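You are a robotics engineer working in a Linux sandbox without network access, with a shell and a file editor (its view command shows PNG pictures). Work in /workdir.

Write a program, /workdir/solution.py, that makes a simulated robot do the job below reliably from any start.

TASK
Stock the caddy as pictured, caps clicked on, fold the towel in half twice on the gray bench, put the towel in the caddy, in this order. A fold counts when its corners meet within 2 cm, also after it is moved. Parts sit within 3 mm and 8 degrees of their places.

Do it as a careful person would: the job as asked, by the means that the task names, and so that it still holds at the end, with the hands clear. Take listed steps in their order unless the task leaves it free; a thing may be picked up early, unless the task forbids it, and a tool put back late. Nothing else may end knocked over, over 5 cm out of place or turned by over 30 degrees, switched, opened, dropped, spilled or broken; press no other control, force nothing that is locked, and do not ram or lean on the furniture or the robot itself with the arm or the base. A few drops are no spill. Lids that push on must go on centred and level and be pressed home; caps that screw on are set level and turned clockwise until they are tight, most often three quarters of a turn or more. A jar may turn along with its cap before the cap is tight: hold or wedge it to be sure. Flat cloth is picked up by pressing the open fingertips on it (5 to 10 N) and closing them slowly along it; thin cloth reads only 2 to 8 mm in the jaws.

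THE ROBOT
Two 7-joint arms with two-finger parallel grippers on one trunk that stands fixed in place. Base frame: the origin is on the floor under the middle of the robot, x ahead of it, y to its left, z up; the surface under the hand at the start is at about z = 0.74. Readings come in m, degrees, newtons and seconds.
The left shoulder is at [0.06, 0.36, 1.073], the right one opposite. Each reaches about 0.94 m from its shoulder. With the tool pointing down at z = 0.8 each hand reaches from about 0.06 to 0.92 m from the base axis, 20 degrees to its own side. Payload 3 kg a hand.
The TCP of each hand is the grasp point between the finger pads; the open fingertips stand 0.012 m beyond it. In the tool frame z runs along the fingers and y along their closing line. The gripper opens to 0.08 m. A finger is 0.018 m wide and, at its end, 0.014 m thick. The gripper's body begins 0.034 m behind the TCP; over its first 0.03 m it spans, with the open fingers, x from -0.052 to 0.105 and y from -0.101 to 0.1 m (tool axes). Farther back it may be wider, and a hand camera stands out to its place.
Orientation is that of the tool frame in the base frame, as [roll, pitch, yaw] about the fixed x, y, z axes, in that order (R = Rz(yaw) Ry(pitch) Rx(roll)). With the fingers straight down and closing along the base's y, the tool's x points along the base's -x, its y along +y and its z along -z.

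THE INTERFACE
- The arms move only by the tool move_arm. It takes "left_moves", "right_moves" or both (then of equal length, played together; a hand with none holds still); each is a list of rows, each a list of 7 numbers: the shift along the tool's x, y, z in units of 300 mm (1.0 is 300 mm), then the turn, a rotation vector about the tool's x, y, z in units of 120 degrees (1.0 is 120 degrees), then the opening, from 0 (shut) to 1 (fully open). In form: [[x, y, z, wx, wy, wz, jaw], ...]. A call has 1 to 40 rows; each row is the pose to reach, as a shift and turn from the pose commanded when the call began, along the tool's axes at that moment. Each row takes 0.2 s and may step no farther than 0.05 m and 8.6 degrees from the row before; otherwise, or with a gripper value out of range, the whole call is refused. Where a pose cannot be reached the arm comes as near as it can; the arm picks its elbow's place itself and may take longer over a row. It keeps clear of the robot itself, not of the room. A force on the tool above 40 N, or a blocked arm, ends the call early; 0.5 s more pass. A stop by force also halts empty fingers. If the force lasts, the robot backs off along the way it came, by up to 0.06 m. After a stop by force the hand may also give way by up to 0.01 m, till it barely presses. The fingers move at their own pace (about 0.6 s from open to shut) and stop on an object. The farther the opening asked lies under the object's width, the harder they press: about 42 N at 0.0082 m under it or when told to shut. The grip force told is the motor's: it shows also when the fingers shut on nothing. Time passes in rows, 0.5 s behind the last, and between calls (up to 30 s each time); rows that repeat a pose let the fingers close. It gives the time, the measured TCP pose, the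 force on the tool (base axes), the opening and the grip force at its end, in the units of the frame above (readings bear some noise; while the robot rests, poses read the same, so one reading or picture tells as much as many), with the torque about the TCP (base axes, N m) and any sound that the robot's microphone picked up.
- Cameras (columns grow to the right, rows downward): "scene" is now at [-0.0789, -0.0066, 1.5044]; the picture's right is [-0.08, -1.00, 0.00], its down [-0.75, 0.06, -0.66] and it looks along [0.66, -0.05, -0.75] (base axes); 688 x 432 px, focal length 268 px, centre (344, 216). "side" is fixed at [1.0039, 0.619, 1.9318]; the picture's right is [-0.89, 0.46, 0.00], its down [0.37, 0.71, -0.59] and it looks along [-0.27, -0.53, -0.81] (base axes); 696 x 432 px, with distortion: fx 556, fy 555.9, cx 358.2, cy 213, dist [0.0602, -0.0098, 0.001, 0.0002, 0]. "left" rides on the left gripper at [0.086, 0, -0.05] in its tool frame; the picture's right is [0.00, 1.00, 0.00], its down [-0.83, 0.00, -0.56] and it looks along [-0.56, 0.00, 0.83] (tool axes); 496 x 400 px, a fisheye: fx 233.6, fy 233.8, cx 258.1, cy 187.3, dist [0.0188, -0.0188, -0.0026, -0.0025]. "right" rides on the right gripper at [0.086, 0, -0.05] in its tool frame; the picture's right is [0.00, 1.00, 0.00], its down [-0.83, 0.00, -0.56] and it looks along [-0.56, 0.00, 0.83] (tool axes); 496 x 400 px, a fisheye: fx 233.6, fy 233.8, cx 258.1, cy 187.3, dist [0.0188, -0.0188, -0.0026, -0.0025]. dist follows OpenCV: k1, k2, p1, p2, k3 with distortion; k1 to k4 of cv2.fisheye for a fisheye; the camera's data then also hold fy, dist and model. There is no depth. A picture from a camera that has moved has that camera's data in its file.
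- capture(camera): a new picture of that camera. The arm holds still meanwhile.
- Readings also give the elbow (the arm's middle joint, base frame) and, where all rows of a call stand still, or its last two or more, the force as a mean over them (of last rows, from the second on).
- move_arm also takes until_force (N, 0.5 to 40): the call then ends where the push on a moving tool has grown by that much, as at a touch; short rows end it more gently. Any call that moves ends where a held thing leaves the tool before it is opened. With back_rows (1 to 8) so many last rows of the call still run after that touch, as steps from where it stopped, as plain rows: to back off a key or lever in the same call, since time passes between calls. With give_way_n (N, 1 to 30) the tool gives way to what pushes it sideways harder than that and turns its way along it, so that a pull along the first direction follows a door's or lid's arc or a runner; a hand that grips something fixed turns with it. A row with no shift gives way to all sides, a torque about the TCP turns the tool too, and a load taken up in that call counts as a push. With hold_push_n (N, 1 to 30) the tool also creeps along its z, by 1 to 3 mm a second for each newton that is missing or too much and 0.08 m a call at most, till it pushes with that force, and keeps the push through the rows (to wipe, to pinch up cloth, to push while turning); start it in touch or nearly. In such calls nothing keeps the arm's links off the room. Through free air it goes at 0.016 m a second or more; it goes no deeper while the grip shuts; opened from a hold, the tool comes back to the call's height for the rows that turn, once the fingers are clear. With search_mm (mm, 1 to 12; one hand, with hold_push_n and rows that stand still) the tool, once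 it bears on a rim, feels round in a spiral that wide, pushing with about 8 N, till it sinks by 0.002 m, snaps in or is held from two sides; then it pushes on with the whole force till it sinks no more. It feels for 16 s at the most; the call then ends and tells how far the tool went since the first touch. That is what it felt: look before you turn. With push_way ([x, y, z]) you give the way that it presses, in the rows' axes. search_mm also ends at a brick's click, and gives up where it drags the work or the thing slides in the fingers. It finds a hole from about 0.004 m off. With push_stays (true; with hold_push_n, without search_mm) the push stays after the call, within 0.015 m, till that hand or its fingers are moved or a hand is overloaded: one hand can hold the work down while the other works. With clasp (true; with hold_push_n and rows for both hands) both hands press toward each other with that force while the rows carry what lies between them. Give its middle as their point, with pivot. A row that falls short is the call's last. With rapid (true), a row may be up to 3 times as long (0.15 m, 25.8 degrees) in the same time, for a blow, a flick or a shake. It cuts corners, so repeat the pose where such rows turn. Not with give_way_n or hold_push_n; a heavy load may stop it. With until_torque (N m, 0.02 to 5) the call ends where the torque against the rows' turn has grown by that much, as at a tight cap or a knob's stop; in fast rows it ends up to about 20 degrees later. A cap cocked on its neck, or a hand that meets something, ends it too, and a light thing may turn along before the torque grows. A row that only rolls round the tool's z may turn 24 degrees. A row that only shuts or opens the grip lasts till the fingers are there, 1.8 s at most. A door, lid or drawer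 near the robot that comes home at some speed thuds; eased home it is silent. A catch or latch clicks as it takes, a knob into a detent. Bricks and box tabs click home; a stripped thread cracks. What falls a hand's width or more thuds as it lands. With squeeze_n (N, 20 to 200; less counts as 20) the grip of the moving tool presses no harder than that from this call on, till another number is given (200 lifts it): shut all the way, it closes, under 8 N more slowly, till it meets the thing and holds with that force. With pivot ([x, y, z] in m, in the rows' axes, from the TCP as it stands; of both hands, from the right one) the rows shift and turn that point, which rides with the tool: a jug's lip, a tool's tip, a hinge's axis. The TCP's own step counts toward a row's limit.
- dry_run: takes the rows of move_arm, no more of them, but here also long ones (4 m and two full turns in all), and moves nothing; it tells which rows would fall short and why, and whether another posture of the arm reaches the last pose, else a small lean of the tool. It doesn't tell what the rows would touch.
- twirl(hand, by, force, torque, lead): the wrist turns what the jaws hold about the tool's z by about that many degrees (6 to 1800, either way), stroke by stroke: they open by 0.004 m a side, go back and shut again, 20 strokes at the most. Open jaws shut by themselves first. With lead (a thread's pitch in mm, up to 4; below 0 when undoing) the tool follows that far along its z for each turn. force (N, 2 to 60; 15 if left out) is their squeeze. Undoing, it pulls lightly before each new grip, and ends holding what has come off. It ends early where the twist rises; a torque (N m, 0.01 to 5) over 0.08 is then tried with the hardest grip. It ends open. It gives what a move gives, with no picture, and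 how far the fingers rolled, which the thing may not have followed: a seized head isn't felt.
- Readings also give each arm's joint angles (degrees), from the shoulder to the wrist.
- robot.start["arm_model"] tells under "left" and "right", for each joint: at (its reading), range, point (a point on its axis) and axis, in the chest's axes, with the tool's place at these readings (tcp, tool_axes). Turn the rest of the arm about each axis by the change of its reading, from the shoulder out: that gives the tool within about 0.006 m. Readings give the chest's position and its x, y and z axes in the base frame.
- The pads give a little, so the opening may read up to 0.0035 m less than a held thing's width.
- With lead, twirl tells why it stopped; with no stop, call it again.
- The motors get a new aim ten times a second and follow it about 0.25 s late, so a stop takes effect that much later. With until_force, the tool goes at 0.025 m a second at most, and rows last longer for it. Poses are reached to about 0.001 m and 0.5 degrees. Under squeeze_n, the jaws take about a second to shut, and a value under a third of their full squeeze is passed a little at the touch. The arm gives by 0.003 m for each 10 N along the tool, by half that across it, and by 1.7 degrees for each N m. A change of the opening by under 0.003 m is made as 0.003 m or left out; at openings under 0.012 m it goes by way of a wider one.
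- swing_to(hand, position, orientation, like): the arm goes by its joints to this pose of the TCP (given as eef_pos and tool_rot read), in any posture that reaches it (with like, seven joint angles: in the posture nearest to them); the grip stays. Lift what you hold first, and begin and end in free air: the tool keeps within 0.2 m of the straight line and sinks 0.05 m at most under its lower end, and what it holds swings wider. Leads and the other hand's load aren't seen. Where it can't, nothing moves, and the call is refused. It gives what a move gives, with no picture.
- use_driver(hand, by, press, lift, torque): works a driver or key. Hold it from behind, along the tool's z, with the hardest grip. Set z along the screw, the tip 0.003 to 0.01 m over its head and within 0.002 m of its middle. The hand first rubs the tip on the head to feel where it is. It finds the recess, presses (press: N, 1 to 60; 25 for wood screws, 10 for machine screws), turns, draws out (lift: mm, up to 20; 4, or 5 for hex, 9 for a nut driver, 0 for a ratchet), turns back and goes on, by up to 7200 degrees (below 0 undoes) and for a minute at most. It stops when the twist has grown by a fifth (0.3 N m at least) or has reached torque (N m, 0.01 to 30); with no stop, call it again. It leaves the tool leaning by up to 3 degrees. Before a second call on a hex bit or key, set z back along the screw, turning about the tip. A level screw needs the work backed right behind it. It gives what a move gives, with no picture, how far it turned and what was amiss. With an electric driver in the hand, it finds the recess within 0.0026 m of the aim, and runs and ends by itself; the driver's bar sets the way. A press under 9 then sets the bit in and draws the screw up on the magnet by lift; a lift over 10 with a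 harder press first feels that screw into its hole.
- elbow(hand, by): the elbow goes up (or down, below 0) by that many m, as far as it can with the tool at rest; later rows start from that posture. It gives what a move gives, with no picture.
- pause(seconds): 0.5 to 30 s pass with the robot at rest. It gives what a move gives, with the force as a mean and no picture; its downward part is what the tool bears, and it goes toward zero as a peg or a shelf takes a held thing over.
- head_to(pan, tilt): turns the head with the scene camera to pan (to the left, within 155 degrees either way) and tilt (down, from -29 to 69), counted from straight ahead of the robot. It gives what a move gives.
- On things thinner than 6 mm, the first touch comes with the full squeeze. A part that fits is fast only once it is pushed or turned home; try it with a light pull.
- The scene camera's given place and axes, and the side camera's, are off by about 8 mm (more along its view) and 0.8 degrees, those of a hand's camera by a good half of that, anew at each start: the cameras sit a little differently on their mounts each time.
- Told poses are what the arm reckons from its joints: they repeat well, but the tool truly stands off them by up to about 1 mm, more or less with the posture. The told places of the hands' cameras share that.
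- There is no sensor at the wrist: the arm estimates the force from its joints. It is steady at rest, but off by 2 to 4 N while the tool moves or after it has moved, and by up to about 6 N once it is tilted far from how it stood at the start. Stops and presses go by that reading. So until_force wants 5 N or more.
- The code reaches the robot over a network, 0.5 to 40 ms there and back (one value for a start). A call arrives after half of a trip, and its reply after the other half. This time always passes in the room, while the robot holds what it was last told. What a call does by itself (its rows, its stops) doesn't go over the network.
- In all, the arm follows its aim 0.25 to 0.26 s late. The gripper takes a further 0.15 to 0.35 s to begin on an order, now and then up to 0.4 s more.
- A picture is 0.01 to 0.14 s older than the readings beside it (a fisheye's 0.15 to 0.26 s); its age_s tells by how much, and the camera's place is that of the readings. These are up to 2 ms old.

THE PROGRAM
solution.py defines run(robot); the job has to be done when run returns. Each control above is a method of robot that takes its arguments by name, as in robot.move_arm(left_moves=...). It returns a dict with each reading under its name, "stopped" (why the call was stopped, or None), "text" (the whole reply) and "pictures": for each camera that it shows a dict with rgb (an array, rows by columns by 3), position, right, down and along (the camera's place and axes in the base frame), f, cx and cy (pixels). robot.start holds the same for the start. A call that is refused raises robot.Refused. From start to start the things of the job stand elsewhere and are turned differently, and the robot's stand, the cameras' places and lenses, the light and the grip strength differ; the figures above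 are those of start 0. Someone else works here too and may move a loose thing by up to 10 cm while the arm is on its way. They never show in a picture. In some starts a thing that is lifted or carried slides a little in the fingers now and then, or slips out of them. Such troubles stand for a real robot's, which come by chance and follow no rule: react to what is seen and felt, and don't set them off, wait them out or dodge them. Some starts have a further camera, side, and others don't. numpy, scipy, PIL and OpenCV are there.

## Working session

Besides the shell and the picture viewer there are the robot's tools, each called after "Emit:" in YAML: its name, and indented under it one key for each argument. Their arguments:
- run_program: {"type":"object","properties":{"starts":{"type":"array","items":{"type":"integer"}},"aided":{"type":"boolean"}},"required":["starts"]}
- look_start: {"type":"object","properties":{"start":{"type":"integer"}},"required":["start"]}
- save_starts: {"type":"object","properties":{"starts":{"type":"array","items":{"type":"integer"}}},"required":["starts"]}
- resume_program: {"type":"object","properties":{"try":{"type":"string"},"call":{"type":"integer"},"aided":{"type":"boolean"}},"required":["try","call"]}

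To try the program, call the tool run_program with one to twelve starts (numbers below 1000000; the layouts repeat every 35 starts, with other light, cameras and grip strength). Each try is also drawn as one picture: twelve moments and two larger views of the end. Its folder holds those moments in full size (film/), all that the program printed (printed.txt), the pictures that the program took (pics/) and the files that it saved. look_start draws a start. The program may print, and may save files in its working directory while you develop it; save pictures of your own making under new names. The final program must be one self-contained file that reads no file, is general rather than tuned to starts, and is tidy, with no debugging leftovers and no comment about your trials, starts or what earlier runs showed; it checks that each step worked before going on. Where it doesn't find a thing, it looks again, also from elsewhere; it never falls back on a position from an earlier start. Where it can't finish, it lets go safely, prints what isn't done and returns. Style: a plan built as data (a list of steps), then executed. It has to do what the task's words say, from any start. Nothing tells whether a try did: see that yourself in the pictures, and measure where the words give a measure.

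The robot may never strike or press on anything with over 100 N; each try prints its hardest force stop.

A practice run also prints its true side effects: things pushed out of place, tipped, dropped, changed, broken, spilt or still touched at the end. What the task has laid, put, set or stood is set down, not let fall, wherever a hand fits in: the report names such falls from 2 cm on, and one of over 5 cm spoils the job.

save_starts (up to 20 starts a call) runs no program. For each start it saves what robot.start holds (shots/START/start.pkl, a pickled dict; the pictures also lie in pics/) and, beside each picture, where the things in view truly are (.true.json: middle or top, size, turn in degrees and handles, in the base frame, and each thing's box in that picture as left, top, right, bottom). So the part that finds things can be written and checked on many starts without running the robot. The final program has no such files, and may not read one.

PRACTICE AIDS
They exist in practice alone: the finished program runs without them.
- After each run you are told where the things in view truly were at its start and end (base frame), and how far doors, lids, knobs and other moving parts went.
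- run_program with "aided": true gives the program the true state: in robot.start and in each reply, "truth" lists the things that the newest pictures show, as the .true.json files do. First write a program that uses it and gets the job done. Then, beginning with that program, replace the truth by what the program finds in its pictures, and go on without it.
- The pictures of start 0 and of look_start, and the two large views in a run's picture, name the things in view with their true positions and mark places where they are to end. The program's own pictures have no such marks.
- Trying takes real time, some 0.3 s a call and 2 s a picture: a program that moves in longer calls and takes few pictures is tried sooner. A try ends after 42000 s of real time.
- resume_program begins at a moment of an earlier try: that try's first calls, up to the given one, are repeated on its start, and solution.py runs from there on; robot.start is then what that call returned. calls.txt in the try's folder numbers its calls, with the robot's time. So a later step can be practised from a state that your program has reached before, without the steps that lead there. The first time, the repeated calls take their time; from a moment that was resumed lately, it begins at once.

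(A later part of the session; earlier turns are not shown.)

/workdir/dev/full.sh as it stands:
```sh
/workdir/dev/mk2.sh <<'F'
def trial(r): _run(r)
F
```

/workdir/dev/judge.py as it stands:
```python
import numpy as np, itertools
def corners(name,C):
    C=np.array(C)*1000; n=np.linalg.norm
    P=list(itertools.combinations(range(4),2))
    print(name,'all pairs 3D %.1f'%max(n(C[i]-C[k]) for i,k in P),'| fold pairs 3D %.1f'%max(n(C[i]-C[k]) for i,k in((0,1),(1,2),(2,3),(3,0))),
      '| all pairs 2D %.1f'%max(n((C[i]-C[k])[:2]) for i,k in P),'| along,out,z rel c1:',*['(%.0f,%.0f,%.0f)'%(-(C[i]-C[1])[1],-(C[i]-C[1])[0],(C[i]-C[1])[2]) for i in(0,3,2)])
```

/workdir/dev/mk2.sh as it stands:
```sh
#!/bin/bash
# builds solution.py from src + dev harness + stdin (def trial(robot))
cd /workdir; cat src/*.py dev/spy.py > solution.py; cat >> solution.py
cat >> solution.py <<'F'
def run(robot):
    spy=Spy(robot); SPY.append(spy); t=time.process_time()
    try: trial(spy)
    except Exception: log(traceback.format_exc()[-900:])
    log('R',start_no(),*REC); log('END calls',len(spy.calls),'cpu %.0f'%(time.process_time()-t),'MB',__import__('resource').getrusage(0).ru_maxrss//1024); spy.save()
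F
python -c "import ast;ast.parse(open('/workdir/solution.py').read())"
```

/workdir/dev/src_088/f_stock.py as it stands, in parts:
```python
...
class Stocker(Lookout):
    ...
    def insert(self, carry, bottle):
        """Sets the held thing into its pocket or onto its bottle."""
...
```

Emit:
run_program:
  starts: [1225,1226,1227,1228,1229,1230,1231,1232,1233,1234,1235,1285]

```text
start 1225: the program ran to its end; ended at 702 s after 375 calls; force stops 0; side effects: none; picture: runs/088_start1225/film.png
truly, at the start (base frame, m): polish bottle middle [0.801, 0.242, 0.758], turned -72.0 degrees; cleaner bottle middle [0.61, 0.131, 0.795], turned 74.0 degrees; red buffing block middle [0.546, 0.138, 0.782], turned -149.0 degrees; blue buffing block middle [0.618, 0.181, 0.782], turned 1.0 degrees; black bottle cap middle [0.671, 0.319, 0.748], turned -152.0 degrees; black bottle cap middle [0.509, 0.285, 0.76], turned 79.0 degrees; towel middle [0.667, -0.12, 0.741], its own corners [[0.493, 0.059, 0.741], [0.492, -0.283, 0.741], [0.833, -0.293, 0.741], [0.834, 0.051, 0.741]], 100% lying open; gray bench top [0.847, -0.12, 0.74], turned 90.0 degrees; caddy top [0.681, -0.45, 0.746], turned -90.0 degrees; caddy middle [0.652, -0.45, 0.752], turned -90.0 degrees
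truly, at the end (base frame, m): polish bottle middle [0.53, -0.361, 0.789], turned -88.0 degrees; cleaner bottle middle [0.53, -0.419, 0.789], turned -90.0 degrees; red buffing block middle [0.529, -0.48, 0.776], turned -90.0 degrees; blue buffing block middle [0.53, -0.538, 0.776], turned 90.0 degrees; black bottle cap middle [0.53, -0.419, 0.83], turned 20.0 degrees; black bottle cap middle [0.53, -0.361, 0.83], turned 35.0 degrees; towel middle [0.68, -0.451, 0.751], its own corners [[0.597, -0.377, 0.758], [0.599, -0.376, 0.747], [0.6, -0.369, 0.748], [0.601, -0.37, 0.751]], 26% lying open; gray bench top [0.847, -0.12, 0.74], turned 90.0 degrees; caddy top [0.681, -0.45, 0.746], turned -90.0 degrees; caddy middle [0.652, -0.45, 0.752], turned -90.0 degrees; care kit leaflet middle [1.015, -0.225, 0.873], turned -90.0 degrees
Done.

start 1226: the program ran to its end; ended at 723 s after 379 calls; force stops 0; side effects: none; picture: runs/088_start1226/film.png
truly, at the start (base frame, m): polish bottle middle [0.592, 0.138, 0.795], turned 46.0 degrees; cleaner bottle middle [0.669, 0.043, 0.758], turned 89.0 degrees; red buffing block middle [0.495, -0.033, 0.753], turned -175.0 degrees; blue buffing block middle [0.418, -0.041, 0.754], turned -171.0 degrees; black bottle cap middle [0.343, 0.1, 0.748], turned 22.0 degrees; black bottle cap middle [0.503, 0.06, 0.76], turned 71.0 degrees; towel middle [0.517, -0.221, 0.741], its own corners [[0.344, -0.043, 0.741], [0.342, -0.383, 0.741], [0.683, -0.393, 0.741], [0.684, -0.049, 0.741]], 100% lying open; gray bench top [0.697, -0.22, 0.74], turned 90.0 degrees; caddy top [0.531, -0.55, 0.746], turned -90.0 degrees; care goods board middle [0.477, 0.1, 0.746], turned -90.0 degrees; caddy middle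 [0.502, -0.55, 0.752], turned -90.0 degrees; towel tub middle [0.65, 0.283, 0.77], turned -81.0 degrees
truly, at the end (base frame, m): polish bottle middle [0.379, -0.462, 0.789], turned -91.0 degrees; cleaner bottle middle [0.38, -0.519, 0.789], turned -89.0 degrees; red buffing block middle [0.379, -0.58, 0.776], turned -90.0 degrees; blue buffing block middle [0.379, -0.637, 0.776], turned -90.0 degrees; black bottle cap middle [0.38, -0.519, 0.83], turned -104.0 degrees; black bottle cap middle [0.379, -0.462, 0.83], turned -54.0 degrees; towel middle [0.53, -0.549, 0.75], its own corners [[0.45, -0.478, 0.762], [0.45, -0.472, 0.747], [0.453, -0.464, 0.748], [0.452, -0.468, 0.76]], 27% lying open; gray bench top [0.697, -0.22, 0.74], turned 90.0 degrees; caddy top [0.531, -0.55, 0.746], turned -90.0 degrees; caddy middle [0.502, -0.55, 0.752], turned -90.0 degrees; care kit leaflet middle [0.884, -0.354, 0.873], turned -69.0 degrees
Done.

start 1227: the program ran to its end; ended at 600 s after 330 calls; force stops 0; side effects: none; picture: runs/088_start1227/film.png
truly, at the start (base frame, m): polish bottle middle [0.542, 0.203, 0.795], turned 128.0 degrees; cleaner bottle middle [0.465, 0.093, 0.795], turned -19.0 degrees; red buffing block middle [0.437, 0.203, 0.782], turned 6.0 degrees; blue buffing block middle [0.639, 0.206, 0.782], turned -40.0 degrees; black bottle cap middle [0.411, 0.057, 0.748], turned -31.0 degrees; black bottle cap middle [0.638, 0.056, 0.748], turned -152.0 degrees; towel middle [0.567, -0.17, 0.741], its own corners [[0.393, 0.009, 0.741], [0.392, -0.333, 0.741], [0.733, -0.343, 0.741], [0.734, 0.001, 0.741]], 100% lying open; gray bench top [0.747, -0.17, 0.74], turned 90.0 degrees; caddy top [0.581, -0.5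, 0.746], turned -90.0 degrees; care goods board middle [0.527, 0.15, 0.746], turned -90.0 degrees; caddy middle [0.552, -0.5, 0.752], turned -90.0 degrees; towel tub middle [0.809, 0.333, 0.77], turned -80.0 degrees
truly, at the end (base frame, m): polish bottle middle [0.43, -0.411, 0.789], turned -90.0 degrees; cleaner bottle middle [0.43, -0.47, 0.789], turned -90.0 degrees; red buffing block middle [0.429, -0.53, 0.776], turned -90.0 degrees; blue buffing block middle [0.429, -0.589, 0.776], turned -90.0 degrees; black bottle cap middle [0.43, -0.47, 0.83], turned -67.0 degrees; black bottle cap middle [0.43, -0.411, 0.83], turned 150.0 degrees; towel middle [0.581, -0.502, 0.751], its own corners [[0.497, -0.431, 0.76], [0.497, -0.43, 0.747], [0.5, -0.422, 0.748], [0.5, -0.416, 0.752]], 27% lying open; gray bench top [0.747, -0.17, 0.74], turned 90.0 degrees; caddy top [0.581, -0.5, 0.746], turned -90.0 degrees; caddy middle [0.552, -0.5, 0.752], turned -90.0 degrees; care kit leaflet middle [0.895, -0.254, 0.873], turned -83.0 degrees
Done.

start 1228: the program ran to its end; ended at 1109 s after 618 calls; force stops 0; side effects: none; picture: runs/088_start1228/film.png
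truly, at the start (base frame, m): polish bottle middle [0.682, 0.291, 0.758], turned -155.0 degrees; cleaner bottle middle [0.809, 0.161, 0.758], turned -90.0 degrees; red buffing block middle [0.664, 0.16, 0.782], turned -169.0 degrees; blue buffing block middle [0.645, 0.097, 0.782], turned 153.0 degrees; black bottle cap middle [0.7, 0.056, 0.748], turned -60.0 degrees; black bottle cap middle [0.568, 0.202, 0.76], turned 64.0 degrees; towel middle [0.667, -0.17, 0.741], its own corners [[0.493, 0.009, 0.741], [0.492, -0.333, 0.741], [0.833, -0.343, 0.741], [0.834, 0.001, 0.741]], 100% lying open; gray bench top [0.847, -0.17, 0.74], turned 90.0 degrees; caddy top [0.681, -0.5, 0.746], turned -90.0 degrees; caddy middle [0.652, -0.5, 0.752], turned -90.0 degrees
truly, at the end (base frame, m): polish bottle middle [0.53, -0.412, 0.789], turned -92.0 degrees; cleaner bottle middle [0.53, -0.47, 0.789], turned -90.0 degrees; red buffing block middle [0.529, -0.529, 0.776], turned -90.0 degrees; blue buffing block middle [0.53, -0.588, 0.776], turned 90.0 degrees; black bottle cap middle [0.53, -0.47, 0.83], turned -83.0 degrees; black bottle cap middle [0.53, -0.412, 0.83], turned 6.0 degrees; towel middle [0.677, -0.5, 0.75], its own corners [[0.6, -0.421, 0.758], [0.597, -0.417, 0.747], [0.599, -0.413, 0.748], [0.608, -0.416, 0.752]], 27% lying open; gray bench top [0.847, -0.17, 0.74], turned 90.0 degrees; caddy top [0.681, -0.5, 0.746], turned -90.0 degrees; caddy middle [0.652, -0.5, 0.752], turned -90.0 degrees
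stock the cleaner bottle: the cleaner bottle is not in the grip
stock the cleaner bottle: the cleaner bottle is not in the grip
stock the blue block: the blue block is not in the grip
Done.

start 1229: the program ran to its end; ended at 705 s after 400 calls; force stops 0; side effects: none; picture: runs/088_start1229/film.png
truly, at the start (base frame, m): polish bottle middle [0.477, 0.108, 0.795], turned -7.0 degrees; cleaner bottle middle [0.641, 0.073, 0.795], turned -121.0 degrees; red buffing block middle [0.501, 0.03, 0.782], turned 31.0 degrees; blue buffing block middle [0.66, 0.195, 0.77], turned -91.0 degrees; black bottle cap middle [0.448, 0.194, 0.748], turned -67.0 degrees; black bottle cap middle [0.394, 0.192, 0.748], turned -125.0 degrees; towel middle [0.567, -0.22, 0.741], its own corners [[0.393, -0.041, 0.741], [0.392, -0.383, 0.741], [0.733, -0.393, 0.741], [0.734, -0.049, 0.741]], 100% lying open; gray bench top [0.747, -0.22, 0.74], turned 90.0 degrees; caddy top [0.581, -0.55, 0.746], turned -90.0 degrees; care goods board middle [0.527, 0.1, 0.746], turned -90.0 degrees; caddy middle [0.552, -0.55, 0.752], turned -90.0 degrees
truly, at the end (base frame, m): polish bottle middle [0.43, -0.463, 0.789], turned -90.0 degrees; cleaner bottle middle [0.43, -0.52, 0.789], turned -90.0 degrees; red buffing block middle [0.43, -0.581, 0.776], turned 90.0 degrees; blue buffing block middle [0.43, -0.639, 0.776], turned -90.0 degrees; black bottle cap middle [0.43, -0.52, 0.83], turned -103.0 degrees; black bottle cap middle [0.43, -0.463, 0.83], turned 150.0 degrees; towel middle [0.581, -0.555, 0.75], its own corners [[0.497, -0.478, 0.759], [0.503, -0.479, 0.747], [0.506, -0.471, 0.748], [0.501, -0.469, 0.751]], 27% lying open; gray bench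 top [0.747, -0.22, 0.74], turned 90.0 degrees; caddy top [0.581, -0.55, 0.746], turned -90.0 degrees; caddy middle [0.552, -0.55, 0.752], turned -90.0 degrees
stock the cleaner bottle: the cleaner bottle is not in the grip
Done.

start 1230: the program ran to its end; ended at 703 s after 377 calls; force stops 0; side effects: none; picture: runs/088_start1230/film.png
truly, at the start (base frame, m): polish bottle middle [0.563, 0.303, 0.758], turned 2.0 degrees; cleaner bottle middle [0.701, 0.112, 0.758], turned -89.0 degrees; red buffing block middle [0.475, 0.017, 0.753], turned 2.0 degrees; blue buffing block middle [0.669, 0.219, 0.752], turned 91.0 degrees; black bottle cap middle [0.412, 0.158, 0.76], turned 133.0 degrees; black bottle cap middle [0.541, 0.105, 0.76], turned 161.0 degrees; towel middle [0.567, -0.171, 0.741], its own corners [[0.393, 0.009, 0.741], [0.392, -0.333, 0.741], [0.733, -0.343, 0.741], [0.734, 0.0, 0.741]], 100% lying open; gray bench top [0.747, -0.17, 0.74], turned 90.0 degrees; caddy top [0.581, -0.5, 0.746], turned -90.0 degrees; care goods board middle [0.515, 0.148, 0.746], turned -88.0 degrees; caddy middle [0.552, -0.5, 0.752], turned -90.0 degrees; towel tub middle [0.839, 0.292, 0.77], turned -114.0 degrees
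truly, at the end (base frame, m): polish bottle middle [0.43, -0.413, 0.789], turned -90.0 degrees; cleaner bottle middle [0.43, -0.47, 0.789], turned -90.0 degrees; red buffing block middle [0.429, -0.53, 0.776], turned 90.0 degrees; blue buffing block middle [0.43, -0.589, 0.776], turned -90.0 degrees; black bottle cap middle [0.43, -0.413, 0.83], turned -7.0 degrees; black bottle cap middle [0.43, -0.47, 0.83], turned 114.0 degrees; towel middle [0.579, -0.501, 0.751], its own corners [[0.495, -0.425, 0.758], [0.497, -0.426, 0.747], [0.499, -0.419, 0.748], [0.499, -0.417, 0.751]], 27% lying open; gray bench top [0.747, -0.17, 0.74], turned 90.0 degrees; caddy top [0.581, -0.5, 0.746], turned -90.0 degrees; caddy middle [0.552, -0.5, 0.752], turned -90.0 degrees
Done.

start 1231: the program ran to its end; ended at 721 s after 393 calls; force stops 0; side effects: none; picture: runs/088_start1231/film.png
truly, at the start (base frame, m): polish bottle middle [0.532, 0.162, 0.795], turned 10.0 degrees; cleaner bottle middle [0.602, 0.245, 0.758], turned -10.0 degrees; red buffing block middle [0.353, 0.044, 0.782], turned 90.0 degrees; blue buffing block middle [0.445, 0.093, 0.782], turned 37.0 degrees; black bottle cap middle [0.368, 0.193, 0.753], turned -4.0 degrees; black bottle cap middle [0.366, 0.103, 0.76], turned 134.0 degrees; towel middle [0.517, -0.22, 0.741], its own corners [[0.343, -0.041, 0.741], [0.342, -0.383, 0.741], [0.683, -0.393, 0.741], [0.684, -0.049, 0.741]], 100% lying open; gray bench top [0.697, -0.22, 0.74], turned 90.0 degrees; caddy top [0.531, -0.55, 0.746], turned -90.0 degrees; caddy middle [0.502, -0.55, 0.752], turned -90.0 degrees; care goods board middle [0.471, 0.101, 0.746], turned -90.0 degrees; care kit leaflet middle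 [0.86, -0.181, 0.873], turned -108.0 degrees; towel tub middle [0.765, 0.282, 0.77], turned -92.0 degrees
truly, at the end (base frame, m): polish bottle middle [0.38, -0.462, 0.789], turned -90.0 degrees; cleaner bottle middle [0.38, -0.52, 0.789], turned -90.0 degrees; red buffing block middle [0.38, -0.579, 0.776], turned 90.0 degrees; blue buffing block middle [0.38, -0.637, 0.776], turned 90.0 degrees; black bottle cap middle [0.38, -0.52, 0.83], turned 49.0 degrees; black bottle cap middle [0.38, -0.462, 0.83], turned 35.0 degrees; towel middle [0.53, -0.551, 0.751], its own corners [[0.452, -0.468, 0.758], [0.448, -0.469, 0.747], [0.452, -0.465, 0.748], [0.456, -0.467, 0.751]], 27% lying open; gray bench top [0.697, -0.22, 0.74], turned 90.0 degrees; caddy top [0.531, -0.55, 0.746], turned -90.0 degrees; caddy middle [0.502, -0.55, 0.752], turned -90.0 degrees
Done.

start 1232: the program ran to its end; ended at 705 s after 390 calls; force stops 0; side effects: none; picture: runs/088_start1232/film.png
truly, at the start (base frame, m): polish bottle middle [0.765, 0.229, 0.758], turned -84.0 degrees; cleaner bottle middle [0.506, 0.042, 0.759], turned -174.0 degrees; red buffing block middle [0.547, 0.279, 0.782], turned -12.0 degrees; blue buffing block middle [0.692, 0.15, 0.782], turned 30.0 degrees; black bottle cap middle [0.529, 0.202, 0.76], turned 133.0 degrees; black bottle cap middle [0.478, 0.325, 0.748], turned 108.0 degrees; towel middle [0.617, -0.12, 0.741], its own corners [[0.443, 0.059, 0.741], [0.442, -0.283, 0.741], [0.783, -0.293, 0.741], [0.784, 0.051, 0.741]], 100% lying open; gray bench top [0.797, -0.12, 0.74], turned 90.0 degrees; caddy top [0.631, -0.45, 0.746], turned -90.0 degrees; care goods board middle [0.583, 0.205, 0.746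], turned -84.0 degrees; caddy middle [0.602, -0.45, 0.752], turned -90.0 degrees
truly, at the end (base frame, m): polish bottle middle [0.48, -0.363, 0.789], turned -89.0 degrees; cleaner bottle middle [0.48, -0.421, 0.789], turned -90.0 degrees; red buffing block middle [0.48, -0.481, 0.776], turned 90.0 degrees; blue buffing block middle [0.479, -0.538, 0.776], turned 90.0 degrees; black bottle cap middle [0.48, -0.363, 0.83], turned 99.0 degrees; black bottle cap middle [0.48, -0.421, 0.83], turned 175.0 degrees; towel middle [0.629, -0.453, 0.751], its own corners [[0.547, -0.377, 0.759], [0.548, -0.376, 0.747], [0.55, -0.369, 0.748], [0.55, -0.368, 0.751]], 27% lying open; gray bench top [0.797, -0.12, 0.74], turned 90.0 degrees; caddy top [0.631, -0.45, 0.746], turned -90.0 degrees; caddy middle [0.602, -0.45, 0.752], turned -90.0 degrees
Done.

start 1233: the program ran to its end; ended at 723 s after 392 calls; force stops 0; side effects: none; picture: runs/088_start1233/film.png
truly, at the start (base frame, m): polish bottle middle [0.58, 0.21, 0.758], turned 78.0 degrees; cleaner bottle middle [0.448, 0.198, 0.795], turned 134.0 degrees; red buffing block middle [0.399, 0.143, 0.782], turned -96.0 degrees; blue buffing block middle [0.599, 0.134, 0.76], turned 23.0 degrees; black bottle cap middle [0.308, 0.129, 0.76], turned 24.0 degrees; black bottle cap middle [0.353, 0.242, 0.748], turned -16.0 degrees; towel middle [0.467, -0.171, 0.741], its own corners [[0.293, 0.009, 0.741], [0.292, -0.333, 0.741], [0.633, -0.343, 0.741], [0.634, 0.0, 0.741]], 100% lying open; gray bench top [0.647, -0.17, 0.74], turned 90.0 degrees; caddy top [0.481, -0.5, 0.746], turned -90.0 degrees; care goods board middle [0.418, 0.155, 0.746], turned -82.0 degrees; caddy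 middle [0.452, -0.5, 0.752], turned -90.0 degrees; care kit leaflet middle [0.81, -0.102, 0.873], turned -72.0 degrees
truly, at the end (base frame, m): polish bottle middle [0.33, -0.411, 0.789], turned -89.0 degrees; cleaner bottle middle [0.329, -0.471, 0.789], turned -89.0 degrees; red buffing block middle [0.329, -0.531, 0.776], turned -90.0 degrees; blue buffing block middle [0.329, -0.589, 0.776], turned 90.0 degrees; black bottle cap middle [0.33, -0.411, 0.83], turned -118.0 degrees; black bottle cap middle [0.329, -0.471, 0.83], turned -138.0 degrees; towel middle [0.481, -0.506, 0.751], its own corners [[0.4, -0.429, 0.763], [0.398, -0.441, 0.747], [0.398, -0.432, 0.748], [0.399, -0.416, 0.755]], 28% lying open; gray bench top [0.647, -0.17, 0.74], turned 90.0 degrees; caddy top [0.481, -0.5, 0.746], turned -90.0 degrees; caddy middle [0.452, -0.5, 0.752], turned -90.0 degrees
fold it in half again: the hands fall short
Done.

start 1234: the program ran to its end; ended at 728 s after 391 calls; force stops 0; side effects: none; picture: runs/088_start1234/film.png
truly, at the start (base frame, m): polish bottle middle [0.606, -0.011, 0.759], turned -1.0 degrees; cleaner bottle middle [0.711, 0.123, 0.758], turned -91.0 degrees; red buffing block middle [0.507, 0.228, 0.782], turned -15.0 degrees; blue buffing block middle [0.506, 0.13, 0.782], turned 61.0 degrees; black bottle cap middle [0.408, 0.203, 0.76], turned -133.0 degrees; black bottle cap middle [0.463, 0.026, 0.748], turned 7.0 degrees; towel middle [0.567, -0.17, 0.741], its own corners [[0.393, 0.009, 0.741], [0.392, -0.333, 0.741], [0.733, -0.343, 0.741], [0.734, 0.001, 0.741]], 100% lying open; gray bench top [0.747, -0.17, 0.74], turned 90.0 degrees; caddy top [0.581, -0.5, 0.746], turned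 -90.0 degrees; caddy middle [0.552, -0.5, 0.752], turned -90.0 degrees; care goods board middle [0.527, 0.15, 0.746], turned -90.0 degrees
truly, at the end (base frame, m): polish bottle middle [0.429, -0.412, 0.789], turned -89.0 degrees; cleaner bottle middle [0.429, -0.47, 0.789], turned -88.0 degrees; red buffing block middle [0.429, -0.531, 0.776], turned -90.0 degrees; blue buffing block middle [0.429, -0.588, 0.776], turned 90.0 degrees; black bottle cap middle [0.429, -0.412, 0.83], turned -139.0 degrees; black bottle cap middle [0.429, -0.47, 0.83], turned -127.0 degrees; towel middle [0.578, -0.5, 0.75], its own corners [[0.503, -0.425, 0.759], [0.495, -0.416, 0.747], [0.5, -0.412, 0.748], [0.509, -0.416, 0.751]], 28% lying open; gray bench top [0.747, -0.17, 0.74], turned 90.0 degrees; caddy top [0.581, -0.5, 0.746], turned -90.0 degrees; caddy middle [0.552, -0.5, 0.752], turned -90.0 degrees
Done.

start 1235: the program ran to its end; ended at 738 s after 413 calls; force stops 0; side effects: none; picture: runs/088_start1235/film.png
truly, at the start (base frame, m): polish bottle middle [0.719, 0.169, 0.758], turned -97.0 degrees; cleaner bottle middle [0.631, 0.105, 0.795], turned -117.0 degrees; red buffing block middle [0.561, 0.199, 0.782], turned 172.0 degrees; blue buffing block middle [0.485, 0.212, 0.782], turned -113.0 degrees; black bottle cap middle [0.426, 0.064, 0.748], turned -146.0 degrees; black bottle cap middle [0.364, 0.193, 0.748], turned -44.0 degrees; towel middle [0.567, -0.171, 0.741], its own corners [[0.393, 0.009, 0.741], [0.392, -0.333, 0.741], [0.733, -0.343, 0.741], [0.734, 0.0, 0.741]], 100% lying open; gray bench top [0.747, -0.17, 0.74], turned 90.0 degrees; caddy top [0.581, -0.5, 0.746], turned -90.0 degrees; care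 goods board middle [0.529, 0.15, 0.746], turned -94.0 degrees; caddy middle [0.552, -0.5, 0.752], turned -90.0 degrees
truly, at the end (base frame, m): polish bottle middle [0.43, -0.412, 0.789], turned -90.0 degrees; cleaner bottle middle [0.429, -0.47, 0.789], turned -90.0 degrees; red buffing block middle [0.428, -0.531, 0.776], turned 90.0 degrees; blue buffing block middle [0.43, -0.588, 0.776], turned -90.0 degrees; black bottle cap middle [0.43, -0.412, 0.83], turned 167.0 degrees; black bottle cap middle [0.429, -0.47, 0.83], turned -127.0 degrees; towel middle [0.582, -0.503, 0.75], its own corners [[0.501, -0.43, 0.76], [0.499, -0.43, 0.747], [0.499, -0.42, 0.748], [0.501, -0.418, 0.755]], 28% lying open; gray bench top [0.747, -0.17, 0.74], turned 90.0 degrees; caddy top [0.581, -0.5, 0.746], turned -90.0 degrees; caddy middle [0.552, -0.5, 0.752], turned -90.0 degrees
stock the polish bottle: the polish bottle is not in the grip
Done.

start 1285: the program ran to its end; ended at 657 s after 354 calls; force stops 0; side effects: none; picture: runs/088_start1285/film.png
truly, at the start (base frame, m): polish bottle middle [0.607, 0.09, 0.795], turned -90.0 degrees; cleaner bottle middle [0.565, 0.026, 0.795], turned -80.0 degrees; red buffing block middle [0.487, 0.123, 0.782], turned -176.0 degrees; blue buffing block middle [0.45, 0.03, 0.782], turned 157.0 degrees; black bottle cap middle [0.395, 0.028, 0.754], turned 76.0 degrees; black bottle cap middle [0.599, 0.17, 0.748], turned 3.0 degrees; towel middle [0.567, -0.27, 0.741], its own corners [[0.393, -0.091, 0.741], [0.392, -0.433, 0.741], [0.733, -0.443, 0.741], [0.734, -0.099, 0.741]], 100% lying open; gray bench top [0.747, -0.27, 0.74], turned 90.0 degrees; caddy top [0.581, -0.6,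 0.746], turned -90.0 degrees; care goods board middle [0.527, 0.05, 0.746], turned -90.0 degrees; caddy middle [0.552, -0.6, 0.752], turned -90.0 degrees; towel tub middle [0.799, 0.186, 0.77], turned -102.0 degrees; care kit leaflet middle [0.894, -0.272, 0.873], turned -106.0 degrees
truly, at the end (base frame, m): polish bottle middle [0.43, -0.512, 0.789], turned -89.0 degrees; cleaner bottle middle [0.429, -0.57, 0.789], turned -90.0 degrees; red buffing block middle [0.429, -0.63, 0.776], turned 90.0 degrees; blue buffing block middle [0.429, -0.689, 0.776], turned 90.0 degrees; black bottle cap middle [0.429, -0.57, 0.83], turned -108.0 degrees; black bottle cap middle [0.43, -0.512, 0.83], turned -122.0 degrees; towel middle [0.578, -0.602, 0.751], its own corners [[0.501, -0.52, 0.755], [0.497, -0.519, 0.747], [0.499, -0.516, 0.748], [0.511, -0.516, 0.751]], 27% lying open; gray bench top [0.747, -0.27, 0.74], turned 90.0 degrees; caddy top [0.581, -0.6, 0.746], turned -90.0 degrees; caddy middle [0.552, -0.6, 0.752], turned -90.0 degrees
Done.
```

```bash
cd /workdir; python - <<'P'
import sys; sys.path.insert(0,'dev')
from judge import corners
D={1225:[[0.597, -0.377, 0.758], [0.599, -0.376, 0.747], [0.6, -0.369, 0.748], [0.601, -0.37, 0.751]],
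1226:[[0.45, -0.478, 0.762], [0.45, -0.472, 0.747], [0.453, -0.464, 0.748], [0.452, -0.468, 0.76]],
1227:[[0.497, -0.431, 0.76], [0.497, -0.43, 0.747], [0.5, -0.422, 0.748], [0.5, -0.416, 0.752]],
1228:[[0.6, -0.421, 0.758], [0.597, -0.417, 0.747], [0.599, -0.413, 0.748], [0.608, -0.416, 0.752]],
1229:[[0.497, -0.478, 0.759], [0.503, -0.479, 0.747], [0.506, -0.471, 0.748], [0.501, -0.469, 0.751]],
1230:[[0.495, -0.425, 0.758], [0.497, -0.426, 0.747], [0.499, -0.419, 0.748], [0.499, -0.417, 0.751]],
1231:[[0.452, -0.468, 0.758], [0.448, -0.469, 0.747], [0.452, -0.465, 0.748], [0.456, -0.467, 0.751]],
1232:[[0.547, -0.377, 0.759], [0.548, -0.376, 0.747], [0.55, -0.369, 0.748], [0.55, -0.368, 0.751]],
1233:[[0.4, -0.429, 0.763], [0.398, -0.441, 0.747], [0.398, -0.432, 0.748], [0.399, -0.416, 0.755]],
1234:[[0.503, -0.425, 0.759], [0.495, -0.416, 0.747], [0.5, -0.412, 0.748], [0.509, -0.416, 0.751]],
1235:[[0.501, -0.43, 0.76], [0.499, -0.43, 0.747], [0.499, -0.42, 0.748], [0.501, -0.418, 0.755]],
1285:[[0.501, -0.52, 0.755], [0.497, -0.519, 0.747], [0.499, -0.516, 0.748], [0.511, -0.516, 0.751]]}
for k,v in D.items(): corners(k,v)
P
```

```text
1225 all pairs 3D 13.2 | fold pairs 3D 11.2 | all pairs 2D 8.5 | along,out,z rel c1: (1,2,11) (-6,-2,4) (-7,-1,1)
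1226 all pairs 3D 20.0 | fold pairs 3D 16.2 | all pairs 2D 14.3 | along,out,z rel c1: (6,-0,15) (-4,-2,13) (-8,-3,1)
1227 all pairs 3D 17.3 | fold pairs 3D 17.3 | all pairs 2D 15.3 | along,out,z rel c1: (1,-0,13) (-14,-3,5) (-8,-3,1)
1228 all pairs 3D 12.8 | fold pairs 3D 12.1 | all pairs 2D 11.0 | along,out,z rel c1: (4,-3,11) (-1,-11,5) (-4,-2,1)
1229 all pairs 3D 15.8 | fold pairs 3D 13.5 | all pairs 2D 11.4 | along,out,z rel c1: (-1,6,12) (-10,2,4) (-8,-3,1)
1230 all pairs 3D 12.3 | fold pairs 3D 11.4 | all pairs 2D 9.2 | along,out,z rel c1: (-1,2,11) (-9,-2,4) (-7,-2,1)
1231 all pairs 3D 11.7 | fold pairs 3D 11.7 | all pairs 2D 8.2 | along,out,z rel c1: (-1,-4,11) (-2,-8,4) (-4,-4,1)
1232 all pairs 3D 13.9 | fold pairs 3D 12.4 | all pairs 2D 9.5 | along,out,z rel c1: (1,1,12) (-8,-2,4) (-7,-2,1)
1233 all pairs 3D 26.3 | fold pairs 3D 20.1 | all pairs 2D 25.0 | along,out,z rel c1: (-12,-2,16) (-25,-1,8) (-9,-0,1)
1234 all pairs 3D 17.3 | fold pairs 3D 17.0 | all pairs 2D 14.0 | along,out,z rel c1: (9,-8,12) (-0,-14,4) (-4,-5,1)
1235 all pairs 3D 15.7 | fold pairs 3D 13.2 | all pairs 2D 12.2 | along,out,z rel c1: (-0,-2,13) (-12,-2,8) (-10,-0,1)
1285 all pairs 3D 14.9 | fold pairs 3D 12.4 | all pairs 2D 14.3 | along,out,z rel c1: (1,-4,8) (-3,-14,4) (-3,-2,1)
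```

View /workdir/runs/088_start1233/film.png

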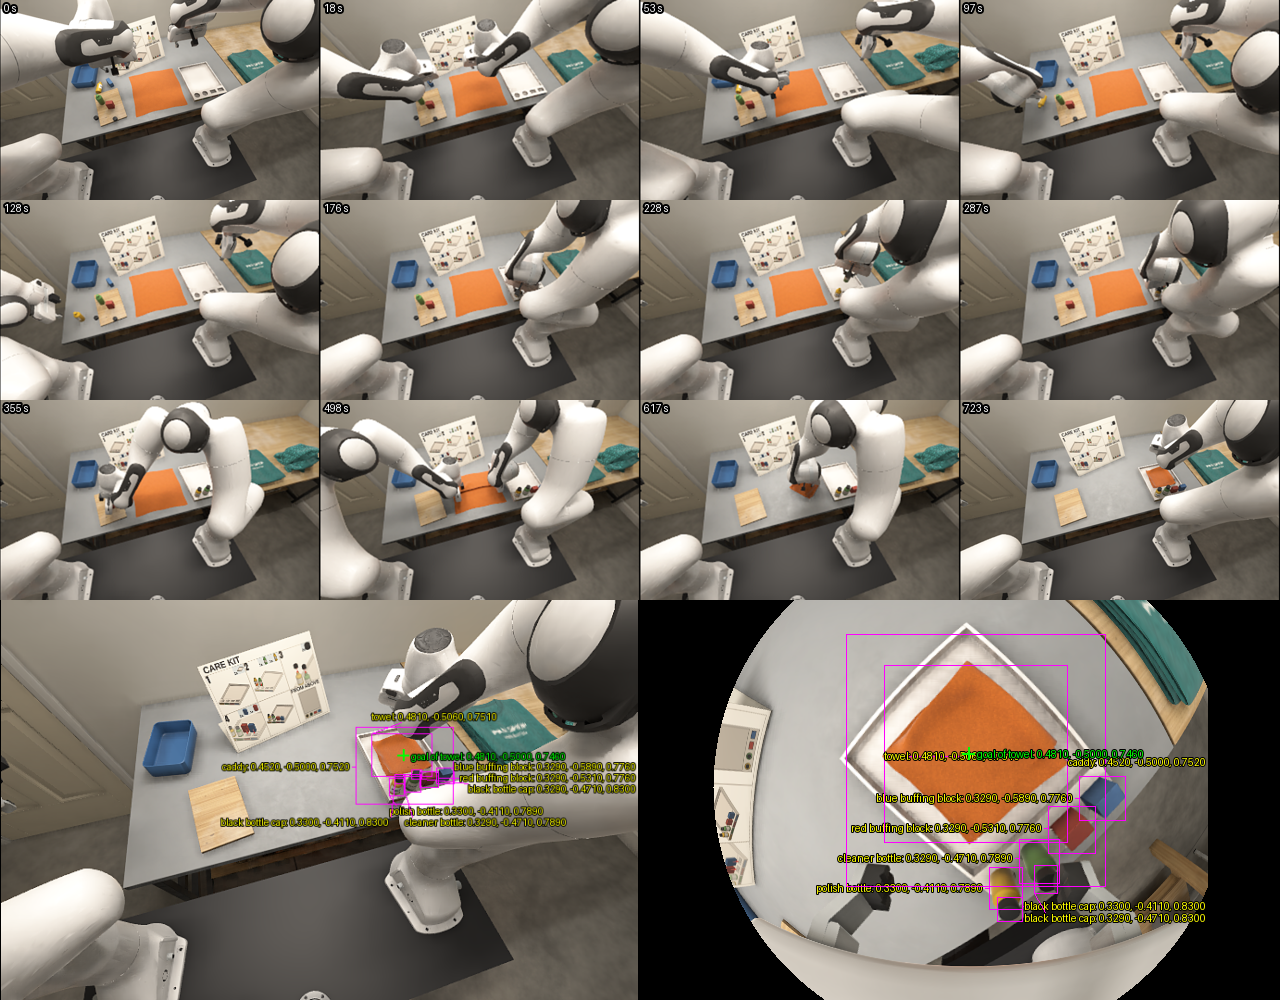

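```bash
cd /workdir; cat dev/tr.py | head -40; cat dev/spy.py | head -120; tail -150 runs/088_start1233/calls.txt | cut -c1-140 | head -75
```

```text
import sys,pickle,numpy as np,glob
np.set_printoptions(precision=4,suppress=True,linewidth=220)
run=glob.glob('/workdir/runs/%s*start%s'%tuple(sys.argv[1].split('/')))[0]
C=pickle.load(open(run+'/calls.pkl','rb')); a,b=map(int,sys.argv[2:4]); name=sys.argv[4] if len(sys.argv)>4 else None
for i,(n,kw,r) in enumerate(C):
    if not a<=i<=b: continue
    if not isinstance(r,dict): print(i,n,r); continue
    hs=[h for h in('left','right') if h+'_moves' in kw]
    o={k:v for k,v in kw.items() if not k.endswith('moves')}
    s=''
    for h in hs: s+=' %s n%d %s %s F%s w%.4f g%.0f'%(h[0],len(kw[h+'_moves']),r[h+'_eef_pos'],r[h+'_tool_rot'],r[h+'_force'],r[h+'_gripper_width'],r[h+'_gripper_force'])
    if n=='capture' and name: s+=' '.join(str((t['centre'],t['yaw'],t['tilt'])) for t in r.get('truth') or [] if name in t['name'] and 'centre' in t and 'yaw' in t)
    print(i,'t%.1f'%r.get('time',0),n if n!='move_arm' else '',o or '',s.replace(', ',','),(r.get('stopped') or '')[:70])


# ---- dev harness
import pickle, time, traceback, os, builtins, sys
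np.set_printoptions(precision=4,suppress=True,linewidth=200)
_f=open('log.txt','w')
def log(*a):
    _f.write(' '.join(map(str,a))+'\n'); _f.flush()
def mm(v): return np.round(np.array(v)*1000,1).tolist()
def start_no():
    try: return int(os.getcwd().split('start')[-1].split('_')[0])
    except Exception: return -1
def _strip(r):
    r=dict(r)
    if r.get('pictures'): r['pictures']={k:{**{a:b for a,b in p.items() if a!='rgb'},'png':cv2.imencode('.png',np.asarray(p['rgb']))[1]} for k,p in r['pictures'].items()}
    return r
class Spy:
    def __init__(s,robot):
        s.r=robot; s.start=robot.start; s.Refused=robot.Refused; s.calls=[('start',{},_strip(robot.start))]; s.truth=robot.start.get('truth')
    def __getattr__(s,name):
        def f(**kw):
            try: r=getattr(s.r,name)(**kw)
            except s.Refused as e:
                s.calls.append((name,kw,str(e))); log('  #%d REFUSED'%(len(s.calls)-1),name,str(e)[:200]); raise
            s.calls.append((name,kw,_strip(r)))
            if r.get('truth'): s.truth=r['truth']
            ex=[l for l in r['text'].split('\n') if l and not l.startswith(('time','left_','right_','chest','head','truth')) and 'joints allow' not in l and not l.startswith('stops so far')] if name not in('capture','dry_run') else []
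            if ex: log('  #%d t%.0f'%(len(s.calls)-1,r.get('time',0)),name,' | '.join(ex).replace('the commanded pose now lies on the row\'s line, as far along as the tool got','').replace('the force on the tool changed by as much as was asked','TOUCH').replace('; the commanded pose is now the measured one','')[:260])
            return r
        return f
    def save(s): pickle.dump(s.calls,open('calls.pkl','wb'))
TRUE={'polish bottle':'polish bottle','cleaner bottle':'cleaner bottle','red block':'red buffing block','blue block':'blue buffing block','first cap':'black bottle cap','second cap':'black bottle cap','caddy':'caddy','board':'care goods board','tub':'towel tub','towel':'towel'}
SPY=[]
def truth_of(name,p):
    T=[t for t in (SPY[0].truth or []) if t['name']==TRUE[name] and 'centre' in t]
    return min(T,key=lambda t:norm(np.array(t['centre'])-p)) if T else None
def err(name,P):
    if P is None: return name+' None'
    t=truth_of(name,P[:3,3])
    if t is None: return name+' (no truth)'
    return '%s e%s t%.0f/%s'%(name,str(mm(P[:3,3]-t['centre'])).replace(' ',''),tilt_of(P),t.get('tilt'))+(' y%.0f'%wrap(bearing(P[:3,0])-t['yaw']+90) if 'bottle' in name and tilt_of(P)<20 else '')
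_refine=refine; LAST=[]
def refine(shape,colour,views,guess,slack,*a,**k):
    P,q=_refine(shape,colour,views,guess,slack,*a,**k); LAST[:]=[P,q,guess]
    caller=sys._getframe(1).f_code.co_name
    if caller in('pick','insert','check_seat','press_cap','follow_caddy'):
        name={'yellow':'polish bottle','green':'cleaner bottle','red':'red block','blue':'blue block','black':'first cap','white':'caddy'}[colour]
        log('    #%d'%(len(SPY[0].calls)-1),caller,'q%.2f'%q,'d'+str(mm(P[:3,3]-guess[:3,3])).replace(' ',''),'%.1f°'%angle_between(P,guess),err(name,P))
    return P,q
def after(cls,name,fn):
    f=getattr(cls,name)
    def g(self,*a,**k):
        r=f(self,*a,**k); fn(self,r,*a,**k); return r
    g.real=name; setattr(cls,name,g)
def now(j): return '#%d t%.0f'%(len(SPY[0].calls)-1,j.body.reply['time'])
after(Lookout,'survey',lambda j,r:log(now(j),'SURVEY',' | '.join(err(t.name,t.place)+('±%d'%t.doubt if t.kind is BOTTLE else '') for t in j.scene.goods+[j.scene.caddy,j.scene.tub])))
after(Lookout,'look_around',lambda j,r,t,h:log(now(j),'  around',err(t.name,t.place),'±%d'%t.doubt))
after(Stocker,'next_carry',lambda j,r,t,s,bold:log(now(j),'PLAN none') if r[0] is None else log(now(j),'PLAN',r[0].thing.name,r[0].hand,'LAST' if r[1].__name__=='<lambda>' else r[1].__name__,'lean %.0f>%.0f'%(180-tilt_of(r[0].thing.place@r[0].reach),180-tilt_of(r[0].goal@r[0].grasp)),'goal tilt %.0f'%tilt_of(r[0].goal),'open %.0f'%((r[0].opening-r[0].width)*1000),'at',mm(r[0].grasp[:3,3])))
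after(Stocker,'let_go',lambda j,r:log(now(j),'  let go'))
_inf=in_fingers
def in_fingers(shape,view,guess):
    P,q=_inf(shape,view,guess); name=JOB[0].held.thing.name
    log('    #%d'%(len(SPY[0].calls)-1),'grip g%.2f'%q,'d'+str(mm((P[:3,3]-guess[:3,3])@view.tool[:3,:3])).replace(' ',''),'%.1f°'%angle_between(P,guess),'guess',err(name,guess).split(' ',2)[2],'w',view.opening)
    return P,q
JOB=[]; LIMIT=[800]
_fi=Stocker.feel_in
def feel_in(j,home,depth):
    n=len(SPY[0].calls); r=_fi(j,home,depth); k=sum(c[1].get('until_force')==6 for c in SPY[0].calls[n:]); p=sum('hold_push_n' in c[1] for c in SPY[0].calls[n:])
    if k>1 or p or not r: log(now(j),'PROBES',k,'push',p,r,'high %.1f'%((j.body.tcp('right')[2,3]-home[2,3])*1000))
    return r
Stocker.feel_in=feel_in
_lt=label_turn
def label_turn(P,v):
    r=_lt(P,v)
    if sys._getframe(1).f_code.co_name=='check_seat': log('    LABEL',r if r is None else '%.1f'%r,'true',[t['yaw']+90 for t in SPY[0].truth or [] if 'bottle' in t['name'] and 'cap' not in t['name'] and norm(np.array(t['centre'])-P[:3,3])<.02])
    return r
after(Lookout,'__init__',lambda j,r,rb:JOB.append(j))
_run=run
_print=print
def print(*a): _print(*a); log(now(JOB[0]),'TROUBLE' if a[0]!='Done.' else '',*a)
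def _lim(j,r):
    if len(SPY[0].calls)>LIMIT[0]: raise RuntimeError('dev limit')
after(Stocker,'look_again',_lim)
def corners_true():
    t=[t for t in (SPY[0].r.capture(camera='scene').get('truth') or []) if t['name']=='towel']
    if not t and 'side' in SPY[0].start['pictures']: t=[t for t in (SPY[0].r.capture(camera='side').get('truth') or []) if t['name']=='towel']
    if not t: t=[t for t in (SPY[0].r.capture(camera='right').get('truth') or []) if t['name']=='towel']
    return np.array(t[0]['own_corners']) if t else None
REC=[]
REF=[]
def note_(j,tag):
    if not SPY[0].truth: return
    w=','.join('%.1f'%(j.body.width(h)*1000) for h in HANDS if j.body.width(h)<.02)
    if tag in SKIP: return REC.append(tag+' w'+w)
    C=corners_true()
    if C is None: return REC.append(tag+'?')
    u=j.cloth.along; e=right_of(u); d=lambda i:'%.0f,%.0f'%((C[i]-C[1])@u*1000,(C[i]-C[1])@e*1000)
    if tag[0]=='=': REF[:]=[C[1]]; return
    b='b%.0f,%.0f '%((C[1]-REF[0])@u*1000,(C[1]-REF[0])@e*1000) if tag in('pinch','held','open','swept','mid') else ''
    if tag in('pinch','held','mid'): return REC.append('%s[%sw%s]'%(tag,b,w))
    mx=max(norm(C[i]-C[k]) for i,k in itertools.combinations(range(4),2))
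    REC.append('%s[%s%s %s %s z%.0f,%.0f M%.0f]'%(tag,b,d(0),d(3),d(2),*((C[[0,3],2]-C[1,2])*1000),mx*1000))
SKIP={'grip','in'}
Folder.note_=note_
def saw(j,c,h=0):
    t=[t for t in SPY[0].truth or [] if t['name']=='towel']; s=''
    if t:
        C=np.array(t[0]['own_corners']); s=' '.join('%.0f,%.0f'%tuple((p-C[norm(C-p).argmin()])[:2]*1000) for p in c.corners if norm(C-p).min()<.03)
    log(now(j),'  towel',mm(norm(np.roll(c.corners,-1,0)-c.corners)),'misfit %.0f'%(1000*min(c.misfit(z) for z in(SHEET,STRIP,PACKET))),'dir %.0f'%bearing(c.along),s)
after(Folder,'see_towel',saw)
after(Folder,'strip_place',lambda j,r:REC.append('strip%s@%.0f'%(mm((r[0]-j.scene.middle)[:2]),bearing(r[1]))))
after(Folder,'creep',lambda j,r,*a:REC.append('creep%.0f'%(r*1000)))
def f1(j,r):
    if not SPY[0].truth: return
    C=corners_true(); u=j.cloth.along; e=right_of(u); REC.append('f1[%s]'%' '.join('%.0f,%.0f'%((C[a]-C[b])@u*1000,(C[a]-C[b])@e*1000) for a,b in((3,0),(2,1))))
after(Folder,'fold_once',f1)
PLAN=[(w,getattr(Folder,f.__name__ if f.__name__!='g' else f.real),*a) for w,f,*a in PLAN]
LAY={22:(.47,-.27),32:(.47,-.22),8:(.47,-.17),28:(.47,-.17),13:(.47,-.12),18:(.47,-.12),33:(.47,-.07),12:(.52,-.27),24:(.52,-.27),1:(.52,-.22),6:(.52,-.22),16:(.52,-.22),31:(.52,-.22),17:(.52,-.12),21:(.52,-.07),30:(.52,-.07),23:(.57,-.27),25:(.57,-.27),4:(.57,-.22),19:(.57,-.22),26:(.57,-.22),27:(.57,-.22),2:(.57,-.17),5:(.57,-.17),9:(.57,-.17),10:(.57,-.17),14:(.57,-.17),20:(.57,-.07),7:(.62,-.12),11:(.62,-.12),15:(.62,-.12),3:(.67,-.17),34:(.67,-.17),0:(.67,-.12),29:(.67,-.07)}
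def resumed(r,no,first):
    w=Folder(r); S=w.scene; S.middle=np.array([*LAY[no%35],BENCH]); S.towel.place=pose(S.middle+.001*Z,UPRIGHT)
243 449.5 s pause
244 449.5 s capture
245 450.9 s move_arm
246 454.0 s move_arm
247 455.1 s move_arm
248 456.6 s move_arm
249 458.2 s move_arm
250 459.2 s pause
251 459.2 s capture
252 463.4 s move_arm
253 464.4 s pause
254 464.4 s capture
255 468.0 s move_arm
256 469.0 s pause
257 469.0 s capture
258 472.4 s move_arm
259 473.4 s swing_to
260 474.2 s move_arm
261 478.1 s dry_run
262 478.1 s dry_run
263 478.2 s dry_run
264 478.2 s dry_run
265 478.2 s dry_run
266 478.3 s dry_run
267 478.3 s dry_run
268 478.3 s dry_run
269 478.3 s dry_run
270 478.4 s dry_run
271 478.4 s dry_run
272 478.4 s dry_run
273 483.6 s move_arm
274 484.6 s pause
275 484.6 s capture
276 486.0 s move_arm
277 487.6 s move_arm
278 489.5 s move_arm
279 498.2 s move_arm
280 500.7 s move_arm
281 504.6 s move_arm
282 507.6 s move_arm
283 509.3 s move_arm
284 510.6 s move_arm
285 514.5 s move_arm
286 516.9 s move_arm
287 517.9 s pause
288 517.9 s capture
289 521.5 s move_arm
290 522.5 s pause
291 522.5 s capture
292 523.7 s swing_to
293 524.5 s move_arm
294 527.9 s move_arm
295 528.9 s swing_to
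296 529.6 s move_arm
297 534.0 s move_arm
298 535.0 s pause
299 535.0 s capture
300 535.1 s dry_run
301 535.1 s dry_run
302 535.1 s dry_run
303 535.1 s dry_run
304 535.1 s dry_run
305 535.1 s dry_run
306 538.4 s move_arm
307 540.6 s move_arm
308 543.4 s move_arm
309 547.4 s move_arm
310 551.5 s move_arm
311 552.5 s pause
312 552.5 s capture
313 554.8 s move_arm
314 557.6 s move_arm
315 559.5 s move_arm
316 560.9 s move_arm
317 561.6 s move_arm
```

```bash
cd /workdir; cat dev/litall.py; cat dev/lit.py | head -40; cat dev/cloth.sh; sed -n 120,160p dev/spy.py; tail -25 runs/087_start1250/solution.py | cut -c1-200
```

```text
import pickle,sys,numpy as np
D=pickle.load(open('/workdir/dev/scenes.pkl','rb'))
print('STORED=',{k:{'middle':np.round(d['middle'],4).tolist(),'corners':np.round(d['corners'],4).tolist(),'places':{k:None if v is None else np.round(v,5).tolist() for k,v in d['places'].items()}} for k,d in D.items()})
print('''def stored(r):
    d=STORED[start_no()%35]; w=Folder(r); S=w.scene; S.middle=np.array(d['middle'])
    for t in (S.towel,S.caddy,S.board,S.tub,S.leaflet,*S.goods): t.place=None if d['places'][t.name] is None else np.array(d['places'][t.name])
    for t,b in zip(S.goods,(None,None,S.goods[0],S.goods[1],None,None)): t.place=w.seat_of(t,b); t.seat=inverse(S.caddy.place)@t.place
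    c=np.array(d['corners']); w.cloth=Outline(subdivided(np.vstack([c,c[:1]]),.003),X); return w''')
import pickle,sys,numpy as np
d=pickle.load(open('/workdir/dev/scenes.pkl','rb'))[int(sys.argv[1])]
print('STORED=',{'middle':np.round(d['middle'],4).tolist(),'corners':np.round(d['corners'],4).tolist(),'places':{k:None if v is None else np.round(v,5).tolist() for k,v in d['places'].items()}})
print('''def stored(r):
    d=STORED; w=Folder(r); S=w.scene; S.middle=np.array(d['middle'])
    for t in (S.towel,S.caddy,S.board,S.tub,S.leaflet,*S.goods): t.place=None if d['places'][t.name] is None else np.array(d['places'][t.name])
    for t,b in zip(S.goods,(None,None,S.goods[0],S.goods[1],None,None)): t.place=w.seat_of(t,b); t.seat=inverse(S.caddy.place)@t.place
    c=np.array(d['corners']); w.cloth=Outline(subdivided(np.vstack([c,c[:1]]),.003),X); return w''')
#!/bin/bash
for d in $(ls -d /workdir/runs/$1* | sort -t t -k3 -n); do grep -h "TROUBLE\|Error\|limit at" $d/log.txt | cut -c1-140; grep -h "^R " $d/log.txt | sed 's/\.0//g; s/, /,/g'; done
    w=Folder(r); S=w.scene; S.middle=np.array([*LAY[no%35],BENCH]); S.towel.place=pose(S.middle+.001*Z,UPRIGHT)
    S.caddy.place=pose(S.middle+(-.018,-.33,.012),UPRIGHT)
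    for t,b in zip(S.goods,(None,None,S.goods[0],S.goods[1],None,None)):
        t.place=w.seat_of(t,b); t.seat=inverse(S.caddy.place)@t.place
    for h in HANDS: w.body.rise(h,.93)
    w.survey(); k=[s[0] for s in PLAN].index(first)
    undone=list(itertools.dropwhile(lambda step:carry_out(w,*step),PLAN[k:])); print('Not done' if undone else 'Done.')
    S.caddy.place=pose(S.middle+(-.018,-.33,.012),UPRIGHT)
    for t,b in zip(S.goods,(None,None,S.goods[0],S.goods[1],None,None)):
        t.place=w.seat_of(t,b); t.seat=inverse(S.caddy.place)@t.place
    for h in HANDS: w.body.rise(h,.93)
    w.survey(); k=[s[0] for s in PLAN].index(first)
    undone=list(itertools.dropwhile(lambda step:carry_out(w,*step),PLAN[k:])); print('Not done' if undone else 'Done.')
STORED= {0: {'middle': [0.6714, -0.1238, 0.74], 'corners': [[0.493, 0.059, 0.741], [0.492, -0.283, 0.741], [0.833, -0.293, 0.741], [0.834, 0.05, 0.741]], 'places': {'towel': [[0.999, 0.04402, 0.00733,
def stored(r):
    d=STORED[start_no()%35]; w=Folder(r); S=w.scene; S.middle=np.array(d['middle'])
    for t in (S.towel,S.caddy,S.board,S.tub,S.leaflet,*S.goods): t.place=None if d['places'][t.name] is None else np.array(d['places'][t.name])
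    for t,b in zip(S.goods,(None,None,S.goods[0],S.goods[1],None,None)): t.place=w.seat_of(t,b); t.seat=inverse(S.caddy.place)@t.place
    c=np.array(d['corners']); w.cloth=Outline(subdivided(np.vstack([c,c[:1]]),.003),X); return w
def trial(r):
    w=stored(r); b=w.body; bay,ahead,inward=w.bay()
    w.cloth.middle=bay-.26*inward; w.cloth.along=heading(-135)
    w.see_towel(0.006); rim=w.cloth.rim; depth=(rim-bay)@inward; tip=rim[depth.argmax()]
    for z in (.08,.11,.14,.17):
        w.go({'right':over(tip-.012*inward,BENCH+z,inward)},OPEN)
        view=w.unhidden(b.look('right')); R=view.on_plane(view.outline('orange')[0],w.cloth.middle[2]); R=R[norm(R-view.eye)<.3]
        log(z,len(R),mm(np.percentile(w.cloth.off(R),[50,65,80,90])))
def run(robot):
    spy=Spy(robot); SPY.append(spy); t=time.process_time()
    try: trial(spy)
    except Exception: log(traceback.format_exc()[-900:])
    log('R',start_no(),*REC); log('END calls',len(spy.calls),'cpu %.0f'%(time.process_time()-t),'MB',__import__('resource').getrusage(0).ru_maxrss//1024); spy.save()
```

```bash
cd /workdir; dev/full.sh; tail -3 solution.py | cut -c1-100
```

```text
    try: trial(spy)
    except Exception: log(traceback.format_exc()[-900:])
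    log('R',start_no(),*REC); log('END calls',len(spy.calls),'cpu %.0f'%(time.process_time()-t),'MB'
```

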